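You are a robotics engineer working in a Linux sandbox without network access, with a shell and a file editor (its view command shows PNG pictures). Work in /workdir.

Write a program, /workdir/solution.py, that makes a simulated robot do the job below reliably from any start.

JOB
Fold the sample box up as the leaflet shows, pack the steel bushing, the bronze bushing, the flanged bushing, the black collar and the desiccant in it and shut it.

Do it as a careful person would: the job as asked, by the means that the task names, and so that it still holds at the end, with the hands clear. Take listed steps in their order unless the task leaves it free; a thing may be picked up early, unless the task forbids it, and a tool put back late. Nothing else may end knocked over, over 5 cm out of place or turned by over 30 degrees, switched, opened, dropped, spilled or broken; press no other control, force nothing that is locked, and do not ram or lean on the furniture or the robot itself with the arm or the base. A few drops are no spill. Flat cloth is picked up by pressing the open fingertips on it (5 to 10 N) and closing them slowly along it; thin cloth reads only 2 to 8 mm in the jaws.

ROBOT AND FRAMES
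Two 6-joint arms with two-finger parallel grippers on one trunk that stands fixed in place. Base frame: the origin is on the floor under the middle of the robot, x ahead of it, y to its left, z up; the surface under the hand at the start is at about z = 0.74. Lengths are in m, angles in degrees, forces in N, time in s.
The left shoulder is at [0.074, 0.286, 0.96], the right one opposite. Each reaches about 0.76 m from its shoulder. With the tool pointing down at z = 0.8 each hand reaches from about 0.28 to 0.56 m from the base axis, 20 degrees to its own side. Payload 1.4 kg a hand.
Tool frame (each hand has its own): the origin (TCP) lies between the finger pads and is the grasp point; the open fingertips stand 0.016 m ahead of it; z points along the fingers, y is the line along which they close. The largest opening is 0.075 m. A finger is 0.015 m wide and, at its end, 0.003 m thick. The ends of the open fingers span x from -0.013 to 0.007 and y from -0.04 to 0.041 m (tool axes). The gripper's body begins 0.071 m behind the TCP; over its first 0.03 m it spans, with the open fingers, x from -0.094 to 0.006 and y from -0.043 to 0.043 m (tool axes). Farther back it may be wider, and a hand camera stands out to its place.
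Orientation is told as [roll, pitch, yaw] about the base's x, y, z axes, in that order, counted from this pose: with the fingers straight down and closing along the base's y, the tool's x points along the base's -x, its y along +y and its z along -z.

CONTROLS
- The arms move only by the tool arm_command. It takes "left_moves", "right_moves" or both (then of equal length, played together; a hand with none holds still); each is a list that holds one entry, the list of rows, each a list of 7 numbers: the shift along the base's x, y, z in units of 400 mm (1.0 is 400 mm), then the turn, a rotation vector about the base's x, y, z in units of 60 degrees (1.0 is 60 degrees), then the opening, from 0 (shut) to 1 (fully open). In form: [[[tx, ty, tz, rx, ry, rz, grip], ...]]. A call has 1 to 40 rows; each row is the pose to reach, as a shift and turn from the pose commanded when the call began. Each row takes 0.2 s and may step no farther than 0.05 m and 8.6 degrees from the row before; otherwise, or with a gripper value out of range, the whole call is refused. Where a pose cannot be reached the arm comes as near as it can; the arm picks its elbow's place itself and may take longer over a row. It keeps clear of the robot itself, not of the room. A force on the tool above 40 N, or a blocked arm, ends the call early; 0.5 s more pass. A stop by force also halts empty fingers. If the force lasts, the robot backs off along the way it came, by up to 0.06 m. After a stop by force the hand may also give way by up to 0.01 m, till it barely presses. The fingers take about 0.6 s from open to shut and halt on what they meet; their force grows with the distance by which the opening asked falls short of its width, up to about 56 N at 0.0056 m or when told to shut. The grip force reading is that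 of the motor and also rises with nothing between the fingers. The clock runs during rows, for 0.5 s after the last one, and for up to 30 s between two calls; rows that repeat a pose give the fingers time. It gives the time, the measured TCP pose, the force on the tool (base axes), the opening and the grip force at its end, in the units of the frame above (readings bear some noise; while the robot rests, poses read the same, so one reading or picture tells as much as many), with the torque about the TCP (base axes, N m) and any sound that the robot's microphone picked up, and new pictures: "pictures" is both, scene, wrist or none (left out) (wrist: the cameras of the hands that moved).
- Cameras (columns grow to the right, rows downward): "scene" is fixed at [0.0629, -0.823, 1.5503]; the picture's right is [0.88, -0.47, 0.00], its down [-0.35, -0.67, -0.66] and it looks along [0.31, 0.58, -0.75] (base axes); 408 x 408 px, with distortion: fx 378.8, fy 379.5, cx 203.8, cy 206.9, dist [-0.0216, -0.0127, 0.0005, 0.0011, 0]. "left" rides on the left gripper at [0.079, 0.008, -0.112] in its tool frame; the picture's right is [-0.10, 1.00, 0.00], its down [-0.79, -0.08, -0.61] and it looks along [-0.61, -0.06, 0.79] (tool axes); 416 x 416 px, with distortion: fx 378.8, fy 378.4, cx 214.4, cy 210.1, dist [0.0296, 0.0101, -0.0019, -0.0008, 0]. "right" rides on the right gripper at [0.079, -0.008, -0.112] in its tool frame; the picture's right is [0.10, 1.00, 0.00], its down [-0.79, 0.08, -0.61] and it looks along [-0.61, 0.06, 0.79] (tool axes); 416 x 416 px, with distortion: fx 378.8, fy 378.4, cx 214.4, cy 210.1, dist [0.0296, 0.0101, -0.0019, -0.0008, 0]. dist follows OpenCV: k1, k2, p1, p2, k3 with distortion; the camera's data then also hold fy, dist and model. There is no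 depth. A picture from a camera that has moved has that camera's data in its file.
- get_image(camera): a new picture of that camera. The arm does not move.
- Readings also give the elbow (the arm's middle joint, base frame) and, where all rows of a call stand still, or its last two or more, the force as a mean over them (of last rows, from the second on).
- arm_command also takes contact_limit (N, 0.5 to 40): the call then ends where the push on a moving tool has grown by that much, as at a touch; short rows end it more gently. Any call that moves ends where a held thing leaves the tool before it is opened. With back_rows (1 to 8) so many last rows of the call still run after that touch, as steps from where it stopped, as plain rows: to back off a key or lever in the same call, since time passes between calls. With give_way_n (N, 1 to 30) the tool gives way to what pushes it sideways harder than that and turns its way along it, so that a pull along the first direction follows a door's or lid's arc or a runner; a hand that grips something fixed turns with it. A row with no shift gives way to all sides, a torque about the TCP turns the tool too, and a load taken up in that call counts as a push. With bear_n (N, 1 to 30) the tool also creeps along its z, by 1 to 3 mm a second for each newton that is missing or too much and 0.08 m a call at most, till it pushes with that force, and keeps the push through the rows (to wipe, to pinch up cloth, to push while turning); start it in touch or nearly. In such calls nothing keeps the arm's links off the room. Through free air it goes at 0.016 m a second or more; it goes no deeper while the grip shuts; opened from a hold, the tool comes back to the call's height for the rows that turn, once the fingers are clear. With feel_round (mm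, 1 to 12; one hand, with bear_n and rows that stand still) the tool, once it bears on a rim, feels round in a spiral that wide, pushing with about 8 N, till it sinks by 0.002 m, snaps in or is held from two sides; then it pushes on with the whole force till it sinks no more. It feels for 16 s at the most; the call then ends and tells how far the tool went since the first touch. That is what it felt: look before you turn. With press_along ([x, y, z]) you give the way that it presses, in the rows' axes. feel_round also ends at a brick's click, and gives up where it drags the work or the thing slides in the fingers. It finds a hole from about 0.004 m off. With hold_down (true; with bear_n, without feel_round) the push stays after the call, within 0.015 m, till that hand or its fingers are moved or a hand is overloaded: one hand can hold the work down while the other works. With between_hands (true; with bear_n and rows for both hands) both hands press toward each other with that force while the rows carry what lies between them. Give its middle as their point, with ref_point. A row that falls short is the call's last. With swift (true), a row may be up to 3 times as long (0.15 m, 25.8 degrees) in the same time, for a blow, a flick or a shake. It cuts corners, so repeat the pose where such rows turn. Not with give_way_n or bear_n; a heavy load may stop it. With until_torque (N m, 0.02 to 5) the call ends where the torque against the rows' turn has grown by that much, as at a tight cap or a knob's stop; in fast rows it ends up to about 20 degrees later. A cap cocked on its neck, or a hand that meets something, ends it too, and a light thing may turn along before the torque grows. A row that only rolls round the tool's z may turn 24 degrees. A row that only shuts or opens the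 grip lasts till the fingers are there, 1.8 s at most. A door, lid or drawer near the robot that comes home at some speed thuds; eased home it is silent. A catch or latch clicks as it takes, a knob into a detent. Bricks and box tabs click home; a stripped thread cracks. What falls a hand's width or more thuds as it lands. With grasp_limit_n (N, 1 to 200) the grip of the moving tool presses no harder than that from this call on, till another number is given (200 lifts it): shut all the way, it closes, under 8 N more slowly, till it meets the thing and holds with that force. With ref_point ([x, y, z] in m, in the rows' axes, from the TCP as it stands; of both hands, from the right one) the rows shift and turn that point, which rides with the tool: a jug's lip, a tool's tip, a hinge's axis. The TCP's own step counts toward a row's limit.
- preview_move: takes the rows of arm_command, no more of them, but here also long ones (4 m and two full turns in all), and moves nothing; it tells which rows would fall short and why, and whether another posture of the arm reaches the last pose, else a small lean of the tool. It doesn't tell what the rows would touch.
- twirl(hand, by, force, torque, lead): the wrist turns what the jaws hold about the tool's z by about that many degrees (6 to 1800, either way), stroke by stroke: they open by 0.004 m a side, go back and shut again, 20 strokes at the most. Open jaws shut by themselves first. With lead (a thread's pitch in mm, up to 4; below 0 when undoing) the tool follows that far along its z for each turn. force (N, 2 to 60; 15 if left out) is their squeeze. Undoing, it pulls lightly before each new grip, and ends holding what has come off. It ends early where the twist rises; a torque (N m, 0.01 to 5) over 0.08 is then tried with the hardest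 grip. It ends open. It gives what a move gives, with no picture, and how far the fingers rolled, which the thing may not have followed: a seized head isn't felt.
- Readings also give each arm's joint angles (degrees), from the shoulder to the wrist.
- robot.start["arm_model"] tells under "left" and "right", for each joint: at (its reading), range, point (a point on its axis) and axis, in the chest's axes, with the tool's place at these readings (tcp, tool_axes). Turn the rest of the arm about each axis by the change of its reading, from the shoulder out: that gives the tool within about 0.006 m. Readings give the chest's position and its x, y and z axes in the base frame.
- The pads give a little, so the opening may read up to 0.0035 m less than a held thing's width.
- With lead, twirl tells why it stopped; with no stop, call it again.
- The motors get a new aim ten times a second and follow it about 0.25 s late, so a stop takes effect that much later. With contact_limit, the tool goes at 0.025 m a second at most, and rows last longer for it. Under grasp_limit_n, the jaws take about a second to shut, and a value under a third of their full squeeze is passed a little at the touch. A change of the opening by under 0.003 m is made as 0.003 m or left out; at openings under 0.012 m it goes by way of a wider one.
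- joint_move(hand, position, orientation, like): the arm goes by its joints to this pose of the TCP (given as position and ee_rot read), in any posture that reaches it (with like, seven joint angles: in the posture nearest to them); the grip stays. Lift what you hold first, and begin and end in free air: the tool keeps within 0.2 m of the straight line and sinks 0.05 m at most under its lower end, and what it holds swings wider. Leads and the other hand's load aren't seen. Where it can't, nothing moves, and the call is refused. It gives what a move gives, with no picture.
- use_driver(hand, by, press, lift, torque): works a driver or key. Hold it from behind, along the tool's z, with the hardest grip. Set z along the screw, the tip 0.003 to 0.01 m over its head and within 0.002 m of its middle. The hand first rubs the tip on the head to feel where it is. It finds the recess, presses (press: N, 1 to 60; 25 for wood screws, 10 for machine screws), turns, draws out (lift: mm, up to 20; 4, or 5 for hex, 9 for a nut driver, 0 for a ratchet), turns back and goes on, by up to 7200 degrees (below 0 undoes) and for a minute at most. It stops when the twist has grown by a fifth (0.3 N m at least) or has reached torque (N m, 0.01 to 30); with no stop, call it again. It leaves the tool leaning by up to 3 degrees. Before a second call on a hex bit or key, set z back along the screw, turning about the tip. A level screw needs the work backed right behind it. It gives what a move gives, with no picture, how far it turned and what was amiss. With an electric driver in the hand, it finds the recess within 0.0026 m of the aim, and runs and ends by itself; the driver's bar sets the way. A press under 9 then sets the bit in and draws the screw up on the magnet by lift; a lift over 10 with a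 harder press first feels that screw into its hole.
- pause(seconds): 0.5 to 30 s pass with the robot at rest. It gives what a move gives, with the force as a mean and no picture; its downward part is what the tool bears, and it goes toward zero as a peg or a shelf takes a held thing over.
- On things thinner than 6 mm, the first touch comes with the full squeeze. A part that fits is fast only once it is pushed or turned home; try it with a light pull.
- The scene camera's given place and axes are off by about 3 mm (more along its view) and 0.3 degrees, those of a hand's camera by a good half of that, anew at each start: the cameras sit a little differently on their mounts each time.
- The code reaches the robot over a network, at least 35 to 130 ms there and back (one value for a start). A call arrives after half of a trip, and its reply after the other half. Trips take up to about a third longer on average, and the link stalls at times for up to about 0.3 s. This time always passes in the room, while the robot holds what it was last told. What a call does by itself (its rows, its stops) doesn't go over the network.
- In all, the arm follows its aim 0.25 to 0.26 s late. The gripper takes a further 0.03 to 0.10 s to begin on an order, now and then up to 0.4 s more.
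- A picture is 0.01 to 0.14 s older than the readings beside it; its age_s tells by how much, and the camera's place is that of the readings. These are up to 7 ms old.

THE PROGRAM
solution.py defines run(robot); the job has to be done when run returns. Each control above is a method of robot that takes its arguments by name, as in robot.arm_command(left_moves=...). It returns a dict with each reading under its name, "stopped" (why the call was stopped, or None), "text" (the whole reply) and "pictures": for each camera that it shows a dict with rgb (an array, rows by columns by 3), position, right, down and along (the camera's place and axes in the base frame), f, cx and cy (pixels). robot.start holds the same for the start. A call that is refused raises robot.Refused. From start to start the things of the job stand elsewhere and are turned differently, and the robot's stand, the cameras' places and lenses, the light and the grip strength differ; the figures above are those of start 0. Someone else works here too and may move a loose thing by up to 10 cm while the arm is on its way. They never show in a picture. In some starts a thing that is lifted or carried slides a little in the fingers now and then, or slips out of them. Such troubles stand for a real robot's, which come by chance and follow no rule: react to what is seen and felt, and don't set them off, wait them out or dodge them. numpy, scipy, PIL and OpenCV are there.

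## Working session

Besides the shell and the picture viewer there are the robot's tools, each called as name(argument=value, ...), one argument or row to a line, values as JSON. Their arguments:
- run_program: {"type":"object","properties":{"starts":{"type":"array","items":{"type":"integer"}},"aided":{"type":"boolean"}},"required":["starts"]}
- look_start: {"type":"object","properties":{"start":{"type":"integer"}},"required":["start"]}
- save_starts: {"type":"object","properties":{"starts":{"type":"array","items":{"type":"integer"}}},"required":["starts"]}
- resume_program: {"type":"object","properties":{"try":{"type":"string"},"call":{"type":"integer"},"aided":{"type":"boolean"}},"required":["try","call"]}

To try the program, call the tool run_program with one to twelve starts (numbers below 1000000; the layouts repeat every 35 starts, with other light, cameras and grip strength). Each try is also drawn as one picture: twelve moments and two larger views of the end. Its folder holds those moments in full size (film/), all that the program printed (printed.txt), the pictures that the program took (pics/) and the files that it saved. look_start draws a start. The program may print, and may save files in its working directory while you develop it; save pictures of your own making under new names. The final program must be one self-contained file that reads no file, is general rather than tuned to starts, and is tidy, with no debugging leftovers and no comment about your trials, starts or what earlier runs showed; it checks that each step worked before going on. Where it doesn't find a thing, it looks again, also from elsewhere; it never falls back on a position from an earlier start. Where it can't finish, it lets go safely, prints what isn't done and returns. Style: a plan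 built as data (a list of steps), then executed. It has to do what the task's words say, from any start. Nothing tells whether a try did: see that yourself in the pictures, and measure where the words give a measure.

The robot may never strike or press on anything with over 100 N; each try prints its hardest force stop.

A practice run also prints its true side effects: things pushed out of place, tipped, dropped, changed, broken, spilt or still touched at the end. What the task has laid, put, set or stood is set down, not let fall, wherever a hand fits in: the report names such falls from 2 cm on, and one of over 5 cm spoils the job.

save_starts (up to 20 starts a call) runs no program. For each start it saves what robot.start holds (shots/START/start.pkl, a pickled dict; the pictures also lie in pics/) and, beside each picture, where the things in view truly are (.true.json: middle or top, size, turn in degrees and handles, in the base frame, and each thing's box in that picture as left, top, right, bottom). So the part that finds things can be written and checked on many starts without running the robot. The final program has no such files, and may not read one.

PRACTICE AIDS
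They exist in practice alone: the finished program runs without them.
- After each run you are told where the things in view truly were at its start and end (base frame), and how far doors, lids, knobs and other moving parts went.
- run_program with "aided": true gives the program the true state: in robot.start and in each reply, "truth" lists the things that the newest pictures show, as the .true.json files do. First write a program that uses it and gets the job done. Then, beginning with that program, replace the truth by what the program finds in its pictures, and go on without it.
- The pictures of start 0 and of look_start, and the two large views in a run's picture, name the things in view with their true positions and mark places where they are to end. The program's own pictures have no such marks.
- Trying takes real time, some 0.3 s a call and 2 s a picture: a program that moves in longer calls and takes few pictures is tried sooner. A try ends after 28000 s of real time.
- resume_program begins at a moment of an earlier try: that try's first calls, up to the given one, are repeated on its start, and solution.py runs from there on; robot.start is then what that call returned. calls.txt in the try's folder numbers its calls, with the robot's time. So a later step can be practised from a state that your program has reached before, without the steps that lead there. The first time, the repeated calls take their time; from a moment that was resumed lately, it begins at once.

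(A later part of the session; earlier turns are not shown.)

run_program(
  starts=[58,59,26,27,28,29,30,78],
  aided=true,
)

```text
start 58: the program ran to its end; ended at 2944 s after 1079 calls; force stops 0; side effects: none; picture: runs/100_start58/film.png
truly, at the start (base frame, m): sample box middle [0.421, -0.213, 0.741], turned -176.0 degrees; steel bushing middle [0.528, 0.021, 0.75], turned -137.0 degrees; sample box inside top [0.421, -0.215, 0.743], turned -176.0 degrees; bronze bushing middle [0.587, 0.095, 0.75], turned -80.0 degrees; flanged bushing middle [0.492, 0.191, 0.75], turned -173.0 degrees; black collar middle [0.334, 0.13, 0.748], turned 145.0 degrees; desiccant middle [0.367, 0.018, 0.75], turned 110.0 degrees; sample box right front ear middle [0.294, -0.114, 0.741], turned to -0.0 degrees (shut 90.0, open 0.0); sample box right side middle [0.301, -0.221, 0.741], turned to 0.0 degrees (shut 90.0, open 0.0); sample box front wall middle [0.414, -0.108, 0.741], turned to -0.0 degrees (shut 90.0, open 0.0); sample box wall top middle [0.412, -0.081, 0.741], turned to -0.0 degrees (shut 90.0, open 0.0); sample box inner wall middle [0.411, -0.055, 0.741], turned to 0.0 degrees (shut 90.0, open 0.0); sample box right back ear middle [0.308, -0.326, 0.741], turned to 0.0 degrees (shut 90.0, open 0.0); sample box back wall middle [0.428, -0.318, 0.741], turned to -0.0 degrees (shut 90.0, open 0.0); sample box left front ear middle [0.534, -0.098, 0.741], turned to -0.0 degrees (shut 90.0, open 0.0); sample box left side middle [0.541, -0.205, 0.741], turned to 0.0 degrees (shut 90.0, open 0.0)
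truly, at the end (base frame, m): flanged bushing middle [0.41, -0.261, 0.753], turned -164.0 degrees; desiccant middle [0.335, -0.201, 0.753], turned 60.0 degrees; sample box right back ear middle [0.313, -0.305, 0.765], turned to 89.7 degrees (shut 90.0, open 0.0); sample box back wall middle [0.383, -0.312, 0.765], turned to 88.5 degrees (shut 90.0, open 0.0); sample box lid middle [0.387, -0.236, 0.785], turned to 94.0 degrees (shut 90.0, open 0.0); sample box right lid wing middle [0.294, -0.229, 0.767], turned to 87.7 degrees (shut 90.0, open 0.0); sample box right side middle [0.29, -0.225, 0.765], turned to 89.6 degrees (shut 90.0, open 0.0); sample box left side middle [0.483, -0.234, 0.765], turned to 89.6 degrees (shut 90.0, open 0.0)
truly, parts that move: sample box right front ear turns from 90 (shut) to 0 (open) degrees: -0 at the start, -22.1 to 138.6 on the way, 89.6 at the end; sample box right side turns from 90 (shut) to 0 (open) degrees: 0 at the start, 0 to 143.9 on the way, 89.6 at the end; sample box front wall turns from 90 (shut) to 0 (open) degrees: -0 at the start, -2 to 90.6 on the way, 89.4 at the end; sample box wall top turns from 90 (shut) to 0 (open) degrees: -0 at the start, -0.1 to 85.9 on the way, 83.1 at the end; sample box inner wall turns from 90 (shut) to 0 (open) degrees: 0 at the start, -0.6 to 126.4 on the way, 95.9 at the end; sample box right back ear turns from 90 (shut) to 0 (open) degrees: 0 at the start, -22.1 to 139.2 on the way, 89.7 at the end; sample box back wall turns from 90 (shut) to 0 (open) degrees: -0 at the start, -0.9 to 90.5 on the way, 88.5 at the end; sample box left front ear turns from 90 (shut) to 0 (open) degrees: -0 at the start, -24.4 to 138.6 on the way, 89.6 at the end
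t2944 cpu83 |387 -230 -2.7 0| fr=89 top=83 in=96 bk=88 lid=94 fl=86 ns=90 nfe=90 nbe=90 nw=88 fs=90 ffe=90 fbe=90 fw=88

start 59: the program ran to its end; ended at 2536 s after 930 calls; force stops 0; side effects: none; picture: runs/100_start59/film.png
truly, at the start (base frame, m): sample box middle [0.437, -0.227, 0.741], turned 150.0 degrees; steel bushing middle [0.334, 0.055, 0.75], turned 20.0 degrees; sample box inside top [0.437, -0.229, 0.743], turned 150.0 degrees; bronze bushing middle [0.424, 0.124, 0.75], turned -102.0 degrees; flanged bushing middle [0.434, 0.053, 0.75], turned -96.0 degrees; black collar middle [0.525, 0.004, 0.748], turned 130.0 degrees; desiccant middle [0.617, 0.064, 0.75], turned -141.0 degrees; sample box right side middle [0.333, -0.168, 0.741], turned to 0.0 degrees (shut 90.0, open 0.0); sample box right back ear middle [0.281, -0.259, 0.741], turned to 0.0 degrees (shut 90.0, open 0.0); sample box right front ear middle [0.387, -0.075, 0.741], turned to -0.0 degrees (shut 90.0, open 0.0); sample box back wall middle [0.385, -0.319, 0.741], turned to -0.0 degrees (shut 90.0, open 0.0); sample box right lid wing middle [0.239, -0.354, 0.741], turned to 0.0 degrees (shut 90.0, open 0.0); sample box front wall middle [0.49, -0.136, 0.741], turned to -0.0 degrees (shut 90.0, open 0.0); sample box wall top middle [0.503, -0.113, 0.741], turned to -0.0 degrees (shut 90.0, open 0.0); sample box inner wall middle [0.516, -0.09, 0.741], turned to 0.0 degrees (shut 90.0, open 0.0); sample box lid middle [0.336, -0.406, 0.741], turned to 0.0 degrees (shut 90.0, open 0.0)
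truly, at the end (base frame, m): sample box middle [0.382, -0.232, 0.741], turned -178.0 degrees; black collar middle [0.348, -0.264, 0.751], turned 114.0 degrees; desiccant middle [0.327, -0.207, 0.753], turned 155.0 degrees; sample box right back ear middle [0.315, -0.313, 0.765], turned to 90.6 degrees (shut 90.0, open 0.0); sample box back wall middle [0.385, -0.314, 0.765], turned to 88.9 degrees (shut 90.0, open 0.0); sample box right lid wing middle [0.289, -0.239, 0.767], turned to 87.7 degrees (shut 90.0, open 0.0); sample box lid middle [0.382, -0.238, 0.785], turned to 93.6 degrees (shut 90.0, open 0.0); sample box right side middle [0.285, -0.236, 0.765], turned to 89.6 degrees (shut 90.0, open 0.0); sample box left back ear middle [0.455, -0.308, 0.765], turned to 90.7 degrees (shut 90.0, open 0.0); sample box left lid wing middle [0.475, -0.233, 0.767], turned to 87.7 degrees (shut 90.0, open 0.0); sample box left side middle [0.479, -0.229, 0.765], turned to 89.6 degrees (shut 90.0, open 0.0); sample box wall top middle [0.379, -0.154, 0.789], turned to 86.7 degrees (shut 90.0, open 0.0); sample box lid flap middle [0.379, -0.162, 0.763], turned to 86.4 degrees (shut 90.0, open 0.0); sample box inner wall middle [0.379, -0.158, 0.766], turned to 92.5 degrees (shut 90.0, open 0.0); sample box front wall middle [0.379, -0.151, 0.765], turned to 89.4 degrees (shut 90.0, open 0.0)
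truly, parts that move: sample box right side turns from 90 (shut) to 0 (open) degrees: 0 at the start, 0 to 144.2 on the way, 89.6 at the end; sample box right back ear turns from 90 (shut) to 0 (open) degrees: 0 at the start, -22.7 to 138.8 on the way, 90.6 at the end; sample box right front ear turns from 90 (shut) to 0 (open) degrees: -0 at the start, -22.7 to 139.8 on the way, 89.6 at the end; sample box back wall turns from 90 (shut) to 0 (open) degrees: -0 at the start, -0.4 to 90.3 on the way, 88.9 at the end; sample box right lid wing turns from 90 (shut) to 0 (open) degrees: 0 at the start, 0 to 143.5 on the way, 87.7 at the end; sample box front wall turns from 90 (shut) to 0 (open) degrees: -0 at the start, -1.5 to 90.6 on the way, 89.4 at the end; sample box wall top turns from 90 (shut) to 0 (open) degrees: -0 at the start, -0.1 to 88.7 on the way, 86.7 at the end; sample box inner wall turns from 90 (shut) to 0 (open) degrees: 0 at the start, -1 to 123 on the way, 92.5 at the end
t2535 cpu73 |382 -232 2.1 0| fr=89 top=87 in=92 bk=89 lid=94 fl=86 ns=90 nfe=90 nbe=91 nw=88 fs=90 ffe=90 fbe=91 fw=88

start 26: the program ran to its end; ended at 3999 s after 1406 calls; force stops 1, the hardest at 40 N; side effects: none; picture: runs/100_start26/film.png
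truly, at the start (base frame, m): sample box middle [0.453, -0.253, 0.741], turned 166.0 degrees; steel bushing middle [0.442, -0.012, 0.75], turned 172.0 degrees; sample box inside top [0.453, -0.255, 0.743], turned 166.0 degrees; bronze bushing middle [0.574, 0.244, 0.75], turned -103.0 degrees; flanged bushing middle [0.581, 0.028, 0.75], turned -70.0 degrees; black collar middle [0.4, 0.155, 0.748], turned -16.0 degrees; desiccant middle [0.262, 0.206, 0.75], turned -16.0 degrees; sample box right front ear middle [0.363, -0.12, 0.741], turned to -0.0 degrees (shut 90.0, open 0.0); sample box right side middle [0.336, -0.224, 0.741], turned to 0.0 degrees (shut 90.0, open 0.0); sample box front wall middle [0.478, -0.151, 0.741], turned to -0.0 degrees (shut 90.0, open 0.0); sample box wall top middle [0.485, -0.125, 0.741], turned to -0.0 degrees (shut 90.0, open 0.0); sample box right back ear middle [0.311, -0.326, 0.741], turned to 0.0 degrees (shut 90.0, open 0.0); sample box inner wall middle [0.491, -0.1, 0.741], turned to 0.0 degrees (shut 90.0, open 0.0); sample box back wall middle [0.427, -0.356, 0.741], turned to -0.0 degrees (shut 90.0, open 0.0); sample box right lid wing middle [0.296, -0.429, 0.741], turned to 0.0 degrees (shut 90.0, open 0.0); sample box left front ear middle [0.595, -0.178, 0.741], turned to -0.0 degrees (shut 90.0, open 0.0)
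truly, at the end (base frame, m): sample box middle [0.419, -0.237, 0.741], turned 178.0 degrees; steel bushing middle [0.425, -0.215, 0.753], turned 134.0 degrees; sample box inside top [0.419, -0.239, 0.743], turned 178.0 degrees; bronze bushing middle [0.476, -0.216, 0.753], turned 80.0 degrees; flanged bushing middle [0.445, -0.273, 0.753], turned -149.0 degrees; black collar middle [0.381, -0.269, 0.751], turned -57.0 degrees; desiccant middle [0.262, 0.206, 0.75], turned -16.0 degrees; sample box right lid wing middle [0.32, -0.406, 0.831], turned to 84.8 degrees (shut 90.0, open 0.0); sample box lid flap middle [0.411, -0.469, 0.88], turned to 76.5 degrees (shut 90.0, open 0.0); sample box lid middle [0.413, -0.418, 0.815], turned to 6.1 degrees (shut 90.0, open 0.0); sample box right back ear middle [0.346, -0.315, 0.765], turned to 84.5 degrees (shut 90.0, open 0.0); sample box left lid wing middle [0.506, -0.413, 0.831], turned to 85.7 degrees (shut 90.0, open 0.0); sample box back wall middle [0.416, -0.339, 0.754], turned to 32.6 degrees (shut 90.0, open 0.0); sample box right side middle [0.323, -0.234, 0.765], turned to 89.6 degrees (shut 90.0, open 0.0); sample box left back ear middle [0.487, -0.32, 0.765], turned to 84.5 degrees (shut 90.0, open 0.0); sample box wall top middle [0.422, -0.159, 0.788], turned to 93.6 degrees (shut 90.0, open 0.0)
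truly, parts that move: sample box right front ear turns from 90 (shut) to 0 (open) degrees: -0 at the start, -20.6 to 138.9 on the way, 89.6 at the end; sample box right side turns from 90 (shut) to 0 (open) degrees: 0 at the start, 0 to 143.4 on the way, 89.6 at the end; sample box front wall turns from 90 (shut) to 0 (open) degrees: -0 at the start, -0.3 to 90.5 on the way, 89.4 at the end; sample box wall top turns from 90 (shut) to 0 (open) degrees: -0 at the start, -0 to 127 on the way, 93.6 at the end; sample box right back ear turns from 90 (shut) to 0 (open) degrees: 0 at the start, -20.5 to 138.3 on the way, 84.5 at the end; sample box inner wall turns from 90 (shut) to 0 (open) degrees: 0 at the start, -0.9 to 109.2 on the way, 85.5 at the end; sample box back wall turns from 90 (shut) to 0 (open) degrees: -0 at the start, -1 to 42 on the way, 32.6 at the end; sample box right lid wing turns from 90 (shut) to 0 (open) degrees: 0 at the start, 0 to 143.7 on the way, 84.8 at the end
17: the far wing does not stay up
24: row 18 (row 18: the arm would meet the other arm; short by 0.025 m and 2.0 degrees)
24: row 34 (row 34: the arm would meet the other arm; short by 0.015 m and 3.0 degrees)
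24: row 3 (row 3: the arm would meet the other arm; short by 0.019 m and 5.0 degrees)
FAILED 24 pack the desiccant
t3998 cpu110 |419 -237 -2.1 0| fr=89 top=94 in=86 bk=33 lid=6 fl=76 ns=90 nfe=90 nbe=84 nw=85 fs=90 ffe=90 fbe=84 fw=86

start 27: the program ran to its end; ended at 2545 s after 977 calls; force stops 2, the hardest at 40 N; side effects: none; picture: runs/100_start27/film.png
truly, at the start (base frame, m): sample box middle [0.508, -0.23, 0.741], turned 166.0 degrees; steel bushing middle [0.501, -0.007, 0.75], turned -169.0 degrees; sample box inside top [0.508, -0.232, 0.743], turned 166.0 degrees; bronze bushing middle [0.479, 0.189, 0.75], turned 101.0 degrees; flanged bushing middle [0.671, 0.197, 0.75], turned 169.0 degrees; black collar middle [0.428, 0.063, 0.748], turned 113.0 degrees; desiccant middle [0.577, 0.138, 0.75], turned 71.0 degrees; sample box right side middle [0.392, -0.201, 0.741], turned to 0.0 degrees (shut 90.0, open 0.0); sample box right front ear middle [0.418, -0.097, 0.741], turned to -0.0 degrees (shut 90.0, open 0.0); sample box right back ear middle [0.367, -0.303, 0.741], turned to 0.0 degrees (shut 90.0, open 0.0); sample box front wall middle [0.534, -0.128, 0.741], turned to -0.0 degrees (shut 90.0, open 0.0); sample box wall top middle [0.54, -0.102, 0.741], turned to -0.0 degrees (shut 90.0, open 0.0); sample box inner wall middle [0.547, -0.076, 0.741], turned to 0.0 degrees (shut 90.0, open 0.0); sample box back wall middle [0.483, -0.332, 0.741], turned to -0.0 degrees (shut 90.0, open 0.0); sample box right lid wing middle [0.351, -0.406, 0.741], turned to 0.0 degrees (shut 90.0, open 0.0); sample box lid middle [0.459, -0.429, 0.741], turned to 0.0 degrees (shut 90.0, open 0.0)
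truly, at the end (base frame, m): sample box middle [0.388, -0.227, 0.741], turned 176.0 degrees; bronze bushing middle [0.443, -0.206, 0.753], turned 22.0 degrees; flanged bushing middle [0.413, -0.259, 0.753], turned 99.0 degrees; black collar middle [0.349, -0.255, 0.751], turned 79.0 degrees; desiccant middle [0.342, -0.196, 0.753], turned -5.0 degrees; sample box right back ear middle [0.313, -0.301, 0.765], turned to 89.5 degrees (shut 90.0, open 0.0); sample box back wall middle [0.382, -0.309, 0.765], turned to 89.0 degrees (shut 90.0, open 0.0); sample box lid middle [0.388, -0.233, 0.785], turned to 93.5 degrees (shut 90.0, open 0.0); sample box left back ear middle [0.453, -0.311, 0.765], turned to 89.6 degrees (shut 90.0, open 0.0); sample box right lid wing middle [0.295, -0.224, 0.767], turned to 87.7 degrees (shut 90.0, open 0.0); sample box right side middle [0.292, -0.22, 0.765], turned to 89.5 degrees (shut 90.0, open 0.0); sample box left lid wing middle [0.48, -0.237, 0.767], turned to 87.7 degrees (shut 90.0, open 0.0); sample box left side middle [0.485, -0.234, 0.765], turned to 89.5 degrees (shut 90.0, open 0.0); sample box wall top middle [0.394, -0.149, 0.789], turned to 88.7 degrees (shut 90.0, open 0.0); sample box front wall middle [0.394, -0.146, 0.765], turned to 89.4 degrees (shut 90.0, open 0.0)
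truly, parts that move: sample box right side turns from 90 (shut) to 0 (open) degrees: 0 at the start, 0 to 145.1 on the way, 89.5 at the end; sample box right front ear turns from 90 (shut) to 0 (open) degrees: -0 at the start, -25.2 to 140 on the way, 89.6 at the end; sample box right back ear turns from 90 (shut) to 0 (open) degrees: 0 at the start, -25.2 to 139.7 on the way, 89.5 at the end; sample box front wall turns from 90 (shut) to 0 (open) degrees: -0 at the start, -1.1 to 90.6 on the way, 89.4 at the end; sample box wall top turns from 90 (shut) to 0 (open) degrees: -0 at the start, -0.1 to 90.2 on the way, 88.7 at the end; sample box inner wall turns from 90 (shut) to 0 (open) degrees: 0 at the start, -1.1 to 123.1 on the way, 90.4 at the end; sample box back wall turns from 90 (shut) to 0 (open) degrees: -0 at the start, -0.6 to 89 on the way, 89 at the end; sample box right lid wing turns from 90 (shut) to 0 (open) degrees: 0 at the start, 0 to 143.3 on the way, 87.7 at the end
t2544 cpu74 |388 -227 -4.2 0| fr=89 top=89 in=90 bk=89 lid=94 fl=86 ns=90 nfe=90 nbe=90 nw=88 fs=90 ffe=90 fbe=90 fw=88

start 28: the program ran to its end; ended at 2620 s after 1010 calls; force stops 0; side effects: none; picture: runs/100_start28/film.png
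truly, at the start (base frame, m): sample box middle [0.411, -0.188, 0.741], turned -172.0 degrees; steel bushing middle [0.411, 0.04, 0.75], turned -21.0 degrees; sample box inside top [0.411, -0.19, 0.743], turned -172.0 degrees; bronze bushing middle [0.645, 0.136, 0.75], turned -91.0 degrees; flanged bushing middle [0.339, 0.098, 0.75], turned 171.0 degrees; black collar middle [0.527, 0.032, 0.748], turned 165.0 degrees; desiccant middle [0.601, 0.037, 0.75], turned 101.0 degrees; sample box right front ear middle [0.277, -0.099, 0.741], turned to -0.0 degrees (shut 90.0, open 0.0); sample box right side middle [0.292, -0.205, 0.741], turned to 0.0 degrees (shut 90.0, open 0.0); sample box front wall middle [0.396, -0.084, 0.741], turned to -0.0 degrees (shut 90.0, open 0.0); sample box wall top middle [0.392, -0.057, 0.741], turned to -0.0 degrees (shut 90.0, open 0.0); sample box inner wall middle [0.388, -0.031, 0.741], turned to 0.0 degrees (shut 90.0, open 0.0); sample box right back ear middle [0.308, -0.309, 0.741], turned to 0.0 degrees (shut 90.0, open 0.0); sample box back wall middle [0.426, -0.292, 0.741], turned to -0.0 degrees (shut 90.0, open 0.0); sample box left front ear middle [0.514, -0.064, 0.741], turned to -0.0 degrees (shut 90.0, open 0.0); sample box left side middle [0.53, -0.17, 0.741], turned to 0.0 degrees (shut 90.0, open 0.0)
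truly, at the end (base frame, m): sample box middle [0.38, -0.232, 0.741], turned 177.0 degrees; desiccant middle [0.333, -0.2, 0.753], turned 37.0 degrees; sample box right back ear middle [0.307, -0.307, 0.765], turned to 89.5 degrees (shut 90.0, open 0.0); sample box back wall middle [0.376, -0.314, 0.765], turned to 88.7 degrees (shut 90.0, open 0.0); sample box lid middle [0.38, -0.238, 0.785], turned to 93.8 degrees (shut 90.0, open 0.0); sample box left back ear middle [0.447, -0.313, 0.765], turned to 89.5 degrees (shut 90.0, open 0.0); sample box right lid wing middle [0.287, -0.231, 0.767], turned to 87.7 degrees (shut 90.0, open 0.0); sample box right side middle [0.284, -0.227, 0.765], turned to 89.5 degrees (shut 90.0, open 0.0); sample box left side middle [0.477, -0.236, 0.765], turned to 89.5 degrees (shut 90.0, open 0.0); sample box wall top middle [0.384, -0.153, 0.788], turned to 92.9 degrees (shut 90.0, open 0.0); sample box lid flap middle [0.383, -0.161, 0.763], turned to 86.1 degrees (shut 90.0, open 0.0); sample box front wall middle [0.384, -0.15, 0.765], turned to 89.4 degrees (shut 90.0, open 0.0)
truly, parts that move: sample box right front ear turns from 90 (shut) to 0 (open) degrees: -0 at the start, -23.7 to 138.6 on the way, 89.6 at the end; sample box right side turns from 90 (shut) to 0 (open) degrees: 0 at the start, 0 to 144.5 on the way, 89.5 at the end; sample box front wall turns from 90 (shut) to 0 (open) degrees: -0 at the start, -1.2 to 90.4 on the way, 89.4 at the end; sample box wall top turns from 90 (shut) to 0 (open) degrees: -0 at the start, -0.1 to 100.1 on the way, 92.9 at the end; sample box inner wall turns from 90 (shut) to 0 (open) degrees: 0 at the start, -0.9 to 108.6 on the way, 86.2 at the end; sample box right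 back ear turns from 90 (shut) to 0 (open) degrees: 0 at the start, -23.7 to 138.1 on the way, 89.5 at the end; sample box back wall turns from 90 (shut) to 0 (open) degrees: -0 at the start, -0.8 to 88.7 on the way, 88.7 at the end; sample box left front ear turns from 90 (shut) to 0 (open) degrees: -0 at the start, -10.9 to 139.7 on the way, 89.6 at the end
t2619 cpu80 |380 -232 -2.6 0| fr=89 top=93 in=86 bk=89 lid=94 fl=86 ns=90 nfe=90 nbe=90 nw=88 fs=90 ffe=90 fbe=90 fw=88

start 29: the program ran to its end; ended at 2653 s after 947 calls; force stops 0; side effects: none; picture: runs/100_start29/film.png
truly, at the start (base frame, m): sample box middle [0.478, -0.142, 0.741], turned 159.0 degrees; steel bushing middle [0.539, 0.106, 0.75], turned 32.0 degrees; sample box inside top [0.478, -0.143, 0.743], turned 159.0 degrees; bronze bushing middle [0.657, 0.13, 0.75], turned -37.0 degrees; flanged bushing middle [0.602, 0.25, 0.75], turned 27.0 degrees; black collar middle [0.485, 0.251, 0.748], turned -150.0 degrees; desiccant middle [0.371, 0.139, 0.75], turned -85.0 degrees; sample box right side middle [0.366, -0.098, 0.741], turned to 0.0 degrees (shut 90.0, open 0.0); sample box right back ear middle [0.328, -0.196, 0.741], turned to 0.0 degrees (shut 90.0, open 0.0); sample box right front ear middle [0.405, 0.002, 0.741], turned to -0.0 degrees (shut 90.0, open 0.0); sample box back wall middle [0.44, -0.24, 0.741], turned to -0.0 degrees (shut 90.0, open 0.0); sample box right lid wing middle [0.3, -0.296, 0.741], turned to 0.0 degrees (shut 90.0, open 0.0); sample box front wall middle [0.516, -0.043, 0.741], turned to -0.0 degrees (shut 90.0, open 0.0); sample box wall top middle [0.526, -0.018, 0.741], turned to -0.0 degrees (shut 90.0, open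 0.0); sample box inner wall middle [0.536, 0.006, 0.741], turned to 0.0 degrees (shut 90.0, open 0.0); sample box lid middle [0.404, -0.333, 0.741], turned to -0.0 degrees (shut 90.0, open 0.0)
truly, at the end (base frame, m): sample box middle [0.401, -0.226, 0.741], turned -180.0 degrees; steel bushing middle [0.539, 0.106, 0.75], turned 32.0 degrees; sample box inside top [0.401, -0.227, 0.743], turned -180.0 degrees; bronze bushing middle [0.657, 0.13, 0.75], turned -37.0 degrees; flanged bushing middle [0.602, 0.25, 0.75], turned 27.0 degrees; black collar middle [0.485, 0.251, 0.748], turned -150.0 degrees; desiccant middle [0.371, 0.139, 0.75], turned -85.0 degrees; sample box right lid wing middle [0.309, -0.434, 0.76], turned to 85.8 degrees (shut 90.0, open 0.0); sample box right back ear middle [0.331, -0.309, 0.765], turned to 80.2 degrees (shut 90.0, open 0.0); sample box lid middle [0.402, -0.431, 0.741], turned to -0.0 degrees (shut 90.0, open 0.0); sample box lid flap middle [0.402, -0.511, 0.76], turned to 77.3 degrees (shut 90.0, open 0.0); sample box back wall middle [0.402, -0.331, 0.741], turned to 0.0 degrees (shut 90.0, open 0.0); sample box right side middle [0.304, -0.226, 0.765], turned to 89.0 degrees (shut 90.0, open 0.0); sample box left back ear middle [0.472, -0.308, 0.765], turned to 80.2 degrees (shut 90.0, open 0.0); sample box left lid wing middle [0.503, -0.433, 0.757], turned to 62.1 degrees (shut 90.0, open 0.0); sample box wall top middle [0.401, -0.147, 0.789], turned to 85.9 degrees (shut 90.0, open 0.0)
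truly, parts that move: sample box right side turns from 90 (shut) to 0 (open) degrees: 0 at the start, 0 to 142.5 on the way, 89 at the end; sample box right back ear turns from 90 (shut) to 0 (open) degrees: 0 at the start, -18.2 to 138.7 on the way, 80.2 at the end; sample box right front ear turns from 90 (shut) to 0 (open) degrees: -0 at the start, -18.2 to 138.9 on the way, 89.6 at the end; sample box back wall turns from 90 (shut) to 0 (open) degrees: -0 at the start, -0.8 to 0.5 on the way, 0 at the end; sample box right lid wing turns from 90 (shut) to 0 (open) degrees: 0 at the start, 0 to 144.9 on the way, 85.8 at the end; sample box front wall turns from 90 (shut) to 0 (open) degrees: -0 at the start, -1 to 90.6 on the way, 89.4 at the end; sample box wall top turns from 90 (shut) to 0 (open) degrees: -0 at the start, -0.1 to 88.2 on the way, 85.9 at the end; sample box inner wall turns from 90 (shut) to 0 (open) degrees: 0 at the start, -1 to 122.6 on the way, 93.2 at the end
18: the right hand has missed the far wing
18: the right hand has missed the far wing
18: the right hand has missed the far wing
FAILED 18 raise the back wall
t2653 cpu76 |401 -226 0.0 0| fr=89 top=86 in=93 fl=77 ns=89 nfe=90 nbe=80 nw=86 fs=90 ffe=90 fbe=80 fw=62

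start 30: the program ran to its end; ended at 3697 s after 1393 calls; force stops 1, the hardest at 40 N; side effects: none; picture: runs/100_start30/film.png
truly, at the start (base frame, m): sample box middle [0.477, -0.087, 0.741], turned -159.0 degrees; steel bushing middle [0.38, 0.265, 0.75], turned 158.0 degrees; sample box inside top [0.477, -0.088, 0.743], turned -159.0 degrees; bronze bushing middle [0.357, 0.099, 0.75], turned 123.0 degrees; flanged bushing middle [0.654, 0.285, 0.75], turned 128.0 degrees; black collar middle [0.456, 0.152, 0.748], turned -142.0 degrees; desiccant middle [0.529, 0.292, 0.75], turned 172.0 degrees; sample box right front ear middle [0.326, -0.031, 0.741], turned to -0.0 degrees (shut 90.0, open 0.0); sample box right side middle [0.365, -0.131, 0.741], turned to 0.0 degrees (shut 90.0, open 0.0); sample box front wall middle [0.438, 0.011, 0.741], turned to -0.0 degrees (shut 90.0, open 0.0); sample box wall top middle [0.429, 0.036, 0.741], turned to -0.0 degrees (shut 90.0, open 0.0); sample box inner wall middle [0.419, 0.061, 0.741], turned to 0.0 degrees (shut 90.0, open 0.0); sample box right back ear middle [0.403, -0.228, 0.741], turned to 0.0 degrees (shut 90.0, open 0.0); sample box back wall middle [0.515, -0.185, 0.741], turned to -0.0 degrees (shut 90.0, open 0.0); sample box left front ear middle [0.549, 0.057, 0.741], turned to -0.0 degrees (shut 90.0, open 0.0); sample box right lid wing middle [0.45, -0.321, 0.741], turned to 0.0 degrees (shut 90.0, open 0.0)
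truly, at the end (base frame, m): sample box middle [0.401, -0.23, 0.741], turned 177.0 degrees; steel bushing middle [0.407, -0.203, 0.753], turned 71.0 degrees; flanged bushing middle [0.427, -0.263, 0.753], turned 20.0 degrees; desiccant middle [0.357, -0.199, 0.753], turned 80.0 degrees; sample box right back ear middle [0.328, -0.305, 0.765], turned to 89.5 degrees (shut 90.0, open 0.0); sample box back wall middle [0.397, -0.312, 0.765], turned to 89.1 degrees (shut 90.0, open 0.0); sample box right lid wing middle [0.309, -0.229, 0.767], turned to 87.8 degrees (shut 90.0, open 0.0); sample box lid middle [0.401, -0.236, 0.785], turned to 93.4 degrees (shut 90.0, open 0.0); sample box right side middle [0.305, -0.225, 0.765], turned to 89.8 degrees (shut 90.0, open 0.0); sample box left side middle [0.498, -0.234, 0.765], turned to 89.8 degrees (shut 90.0, open 0.0); sample box wall top middle [0.405, -0.151, 0.788], turned to 94.8 degrees (shut 90.0, open 0.0); sample box inner wall middle [0.405, -0.155, 0.765], turned to 84.3 degrees (shut 90.0, open 0.0); sample box front wall middle [0.405, -0.148, 0.765], turned to 89.4 degrees (shut 90.0, open 0.0)
truly, parts that move: sample box right front ear turns from 90 (shut) to 0 (open) degrees: -0 at the start, -20.6 to 138.5 on the way, 89.6 at the end; sample box right side turns from 90 (shut) to 0 (open) degrees: 0 at the start, 0 to 143.4 on the way, 89.8 at the end; sample box front wall turns from 90 (shut) to 0 (open) degrees: -0 at the start, -0.3 to 90.5 on the way, 89.4 at the end; sample box wall top turns from 90 (shut) to 0 (open) degrees: -0 at the start, -0.1 to 115.3 on the way, 94.8 at the end; sample box inner wall turns from 90 (shut) to 0 (open) degrees: 0 at the start, -0.7 to 108.9 on the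 way, 84.3 at the end; sample box right back ear turns from 90 (shut) to 0 (open) degrees: 0 at the start, -20.6 to 138.2 on the way, 89.5 at the end; sample box back wall turns from 90 (shut) to 0 (open) degrees: -0 at the start, -1 to 90.4 on the way, 89.1 at the end; sample box left front ear turns from 90 (shut) to 0 (open) degrees: -0 at the start, -25.2 to 138.6 on the way, 89.6 at the end
17: the far wing does not stay up
t3696 cpu105 |401 -230 -2.7 0| fr=89 top=95 in=84 bk=89 lid=93 fl=87 ns=90 nfe=90 nbe=90 nw=88 fs=90 ffe=90 fbe=90 fw=88

start 78: the program ran to its end; ended at 2774 s after 1007 calls; force stops 1, the hardest at 40 N; side effects: none; picture: runs/100_start78/film.png
truly, at the start (base frame, m): sample box middle [0.463, -0.286, 0.741], turned 158.0 degrees; sample box inside top [0.463, -0.288, 0.743], turned 158.0 degrees; bronze bushing middle [0.392, 0.102, 0.75], turned -161.0 degrees; flanged bushing middle [0.7, 0.034, 0.75], turned -60.0 degrees; black collar middle [0.444, -0.042, 0.748], turned -108.0 degrees; desiccant middle [0.401, 0.033, 0.75], turned 35.0 degrees; sample box right side middle [0.352, -0.241, 0.741], turned to 0.0 degrees (shut 90.0, open 0.0); sample box right front ear middle [0.393, -0.142, 0.741], turned to -0.0 degrees (shut 90.0, open 0.0); sample box right back ear middle [0.313, -0.338, 0.741], turned to 0.0 degrees (shut 90.0, open 0.0); sample box front wall middle [0.503, -0.189, 0.741], turned to -0.0 degrees (shut 90.0, open 0.0); sample box wall top middle [0.513, -0.164, 0.741], turned to -0.0 degrees (shut 90.0, open 0.0); sample box inner wall middle [0.523, -0.14, 0.741], turned to -0.0 degrees (shut 90.0, open 0.0); sample box back wall middle [0.423, -0.384, 0.741], turned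 to -0.0 degrees (shut 90.0, open 0.0); sample box right lid wing middle [0.282, -0.438, 0.741], turned to 0.0 degrees (shut 90.0, open 0.0); sample box left side middle [0.574, -0.332, 0.741], turned to 0.0 degrees (shut 90.0, open 0.0); sample box left front ear middle [0.615, -0.232, 0.741], turned to -0.0 degrees (shut 90.0, open 0.0)
truly, at the end (base frame, m): sample box middle [0.394, -0.233, 0.741], turned 176.0 degrees; steel bushing middle [0.393, -0.208, 0.753], turned 169.0 degrees; sample box inside top [0.393, -0.235, 0.743], turned 176.0 degrees; bronze bushing middle [0.445, -0.211, 0.753], turned 159.0 degrees; flanged bushing middle [0.7, 0.034, 0.75], turned -60.0 degrees; black collar middle [0.517, 0.127, 0.748], turned -86.0 degrees; sample box lid flap middle [0.378, -0.464, 0.88], turned to 77.8 degrees (shut 90.0, open 0.0); sample box right lid wing middle [0.288, -0.398, 0.831], turned to 84.7 degrees (shut 90.0, open 0.0); sample box lid middle [0.381, -0.413, 0.815], turned to 6.3 degrees (shut 90.0, open 0.0); sample box left lid wing middle [0.475, -0.411, 0.831], turned to 84.2 degrees (shut 90.0, open 0.0); sample box right back ear middle [0.318, -0.309, 0.765], turned to 84.8 degrees (shut 90.0, open 0.0); sample box back wall middle [0.387, -0.334, 0.754], turned to 32.8 degrees (shut 90.0, open 0.0); sample box left back ear middle [0.458, -0.318, 0.765], turned to 84.8 degrees (shut 90.0, open 0.0); sample box right side middle [0.297, -0.226, 0.765], turned to 89.8 degrees (shut 90.0, open 0.0); sample box left side middle [0.49, -0.24, 0.765], turned to 89.8 degrees (shut 90.0, open 0.0); sample box wall top middle [0.399, -0.155, 0.788], turned to 94.9 degrees (shut 90.0, open 0.0)
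truly, parts that move: sample box right side turns from 90 (shut) to 0 (open) degrees: 0 at the start, 0 to 142.2 on the way, 89.8 at the end; sample box right front ear turns from 90 (shut) to 0 (open) degrees: -0 at the start, -17.3 to 139.1 on the way, 89.6 at the end; sample box right back ear turns from 90 (shut) to 0 (open) degrees: 0 at the start, -17.2 to 139 on the way, 84.8 at the end; sample box front wall turns from 90 (shut) to 0 (open) degrees: -0 at the start, -0.4 to 90.5 on the way, 89.4 at the end; sample box wall top turns from 90 (shut) to 0 (open) degrees: -0 at the start, -0.1 to 122.5 on the way, 94.9 at the end; sample box inner wall turns from 90 (shut) to 0 (open) degrees: -0 at the start, -1.3 to 108.8 on the way, 84.2 at the end; sample box back wall turns from 90 (shut) to 0 (open) degrees: -0 at the start, -0.8 to 76.1 on the way, 32.8 at the end; sample box right lid wing turns from 90 (shut) to 0 (open) degrees: 0 at the start, 0 to 148.8 on the way, 84.7 at the end
22: the flanged bushing is out of reach
22: the flanged bushing is out of reach
22: the flanged bushing is out of reach
FAILED 22 pack the flanged bushing
t2773 cpu112 |394 -233 -4.1 0| fr=89 top=95 in=84 bk=33 lid=6 fl=78 ns=90 nfe=90 nbe=85 nw=85 fs=90 ffe=90 fbe=85 fw=84
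```

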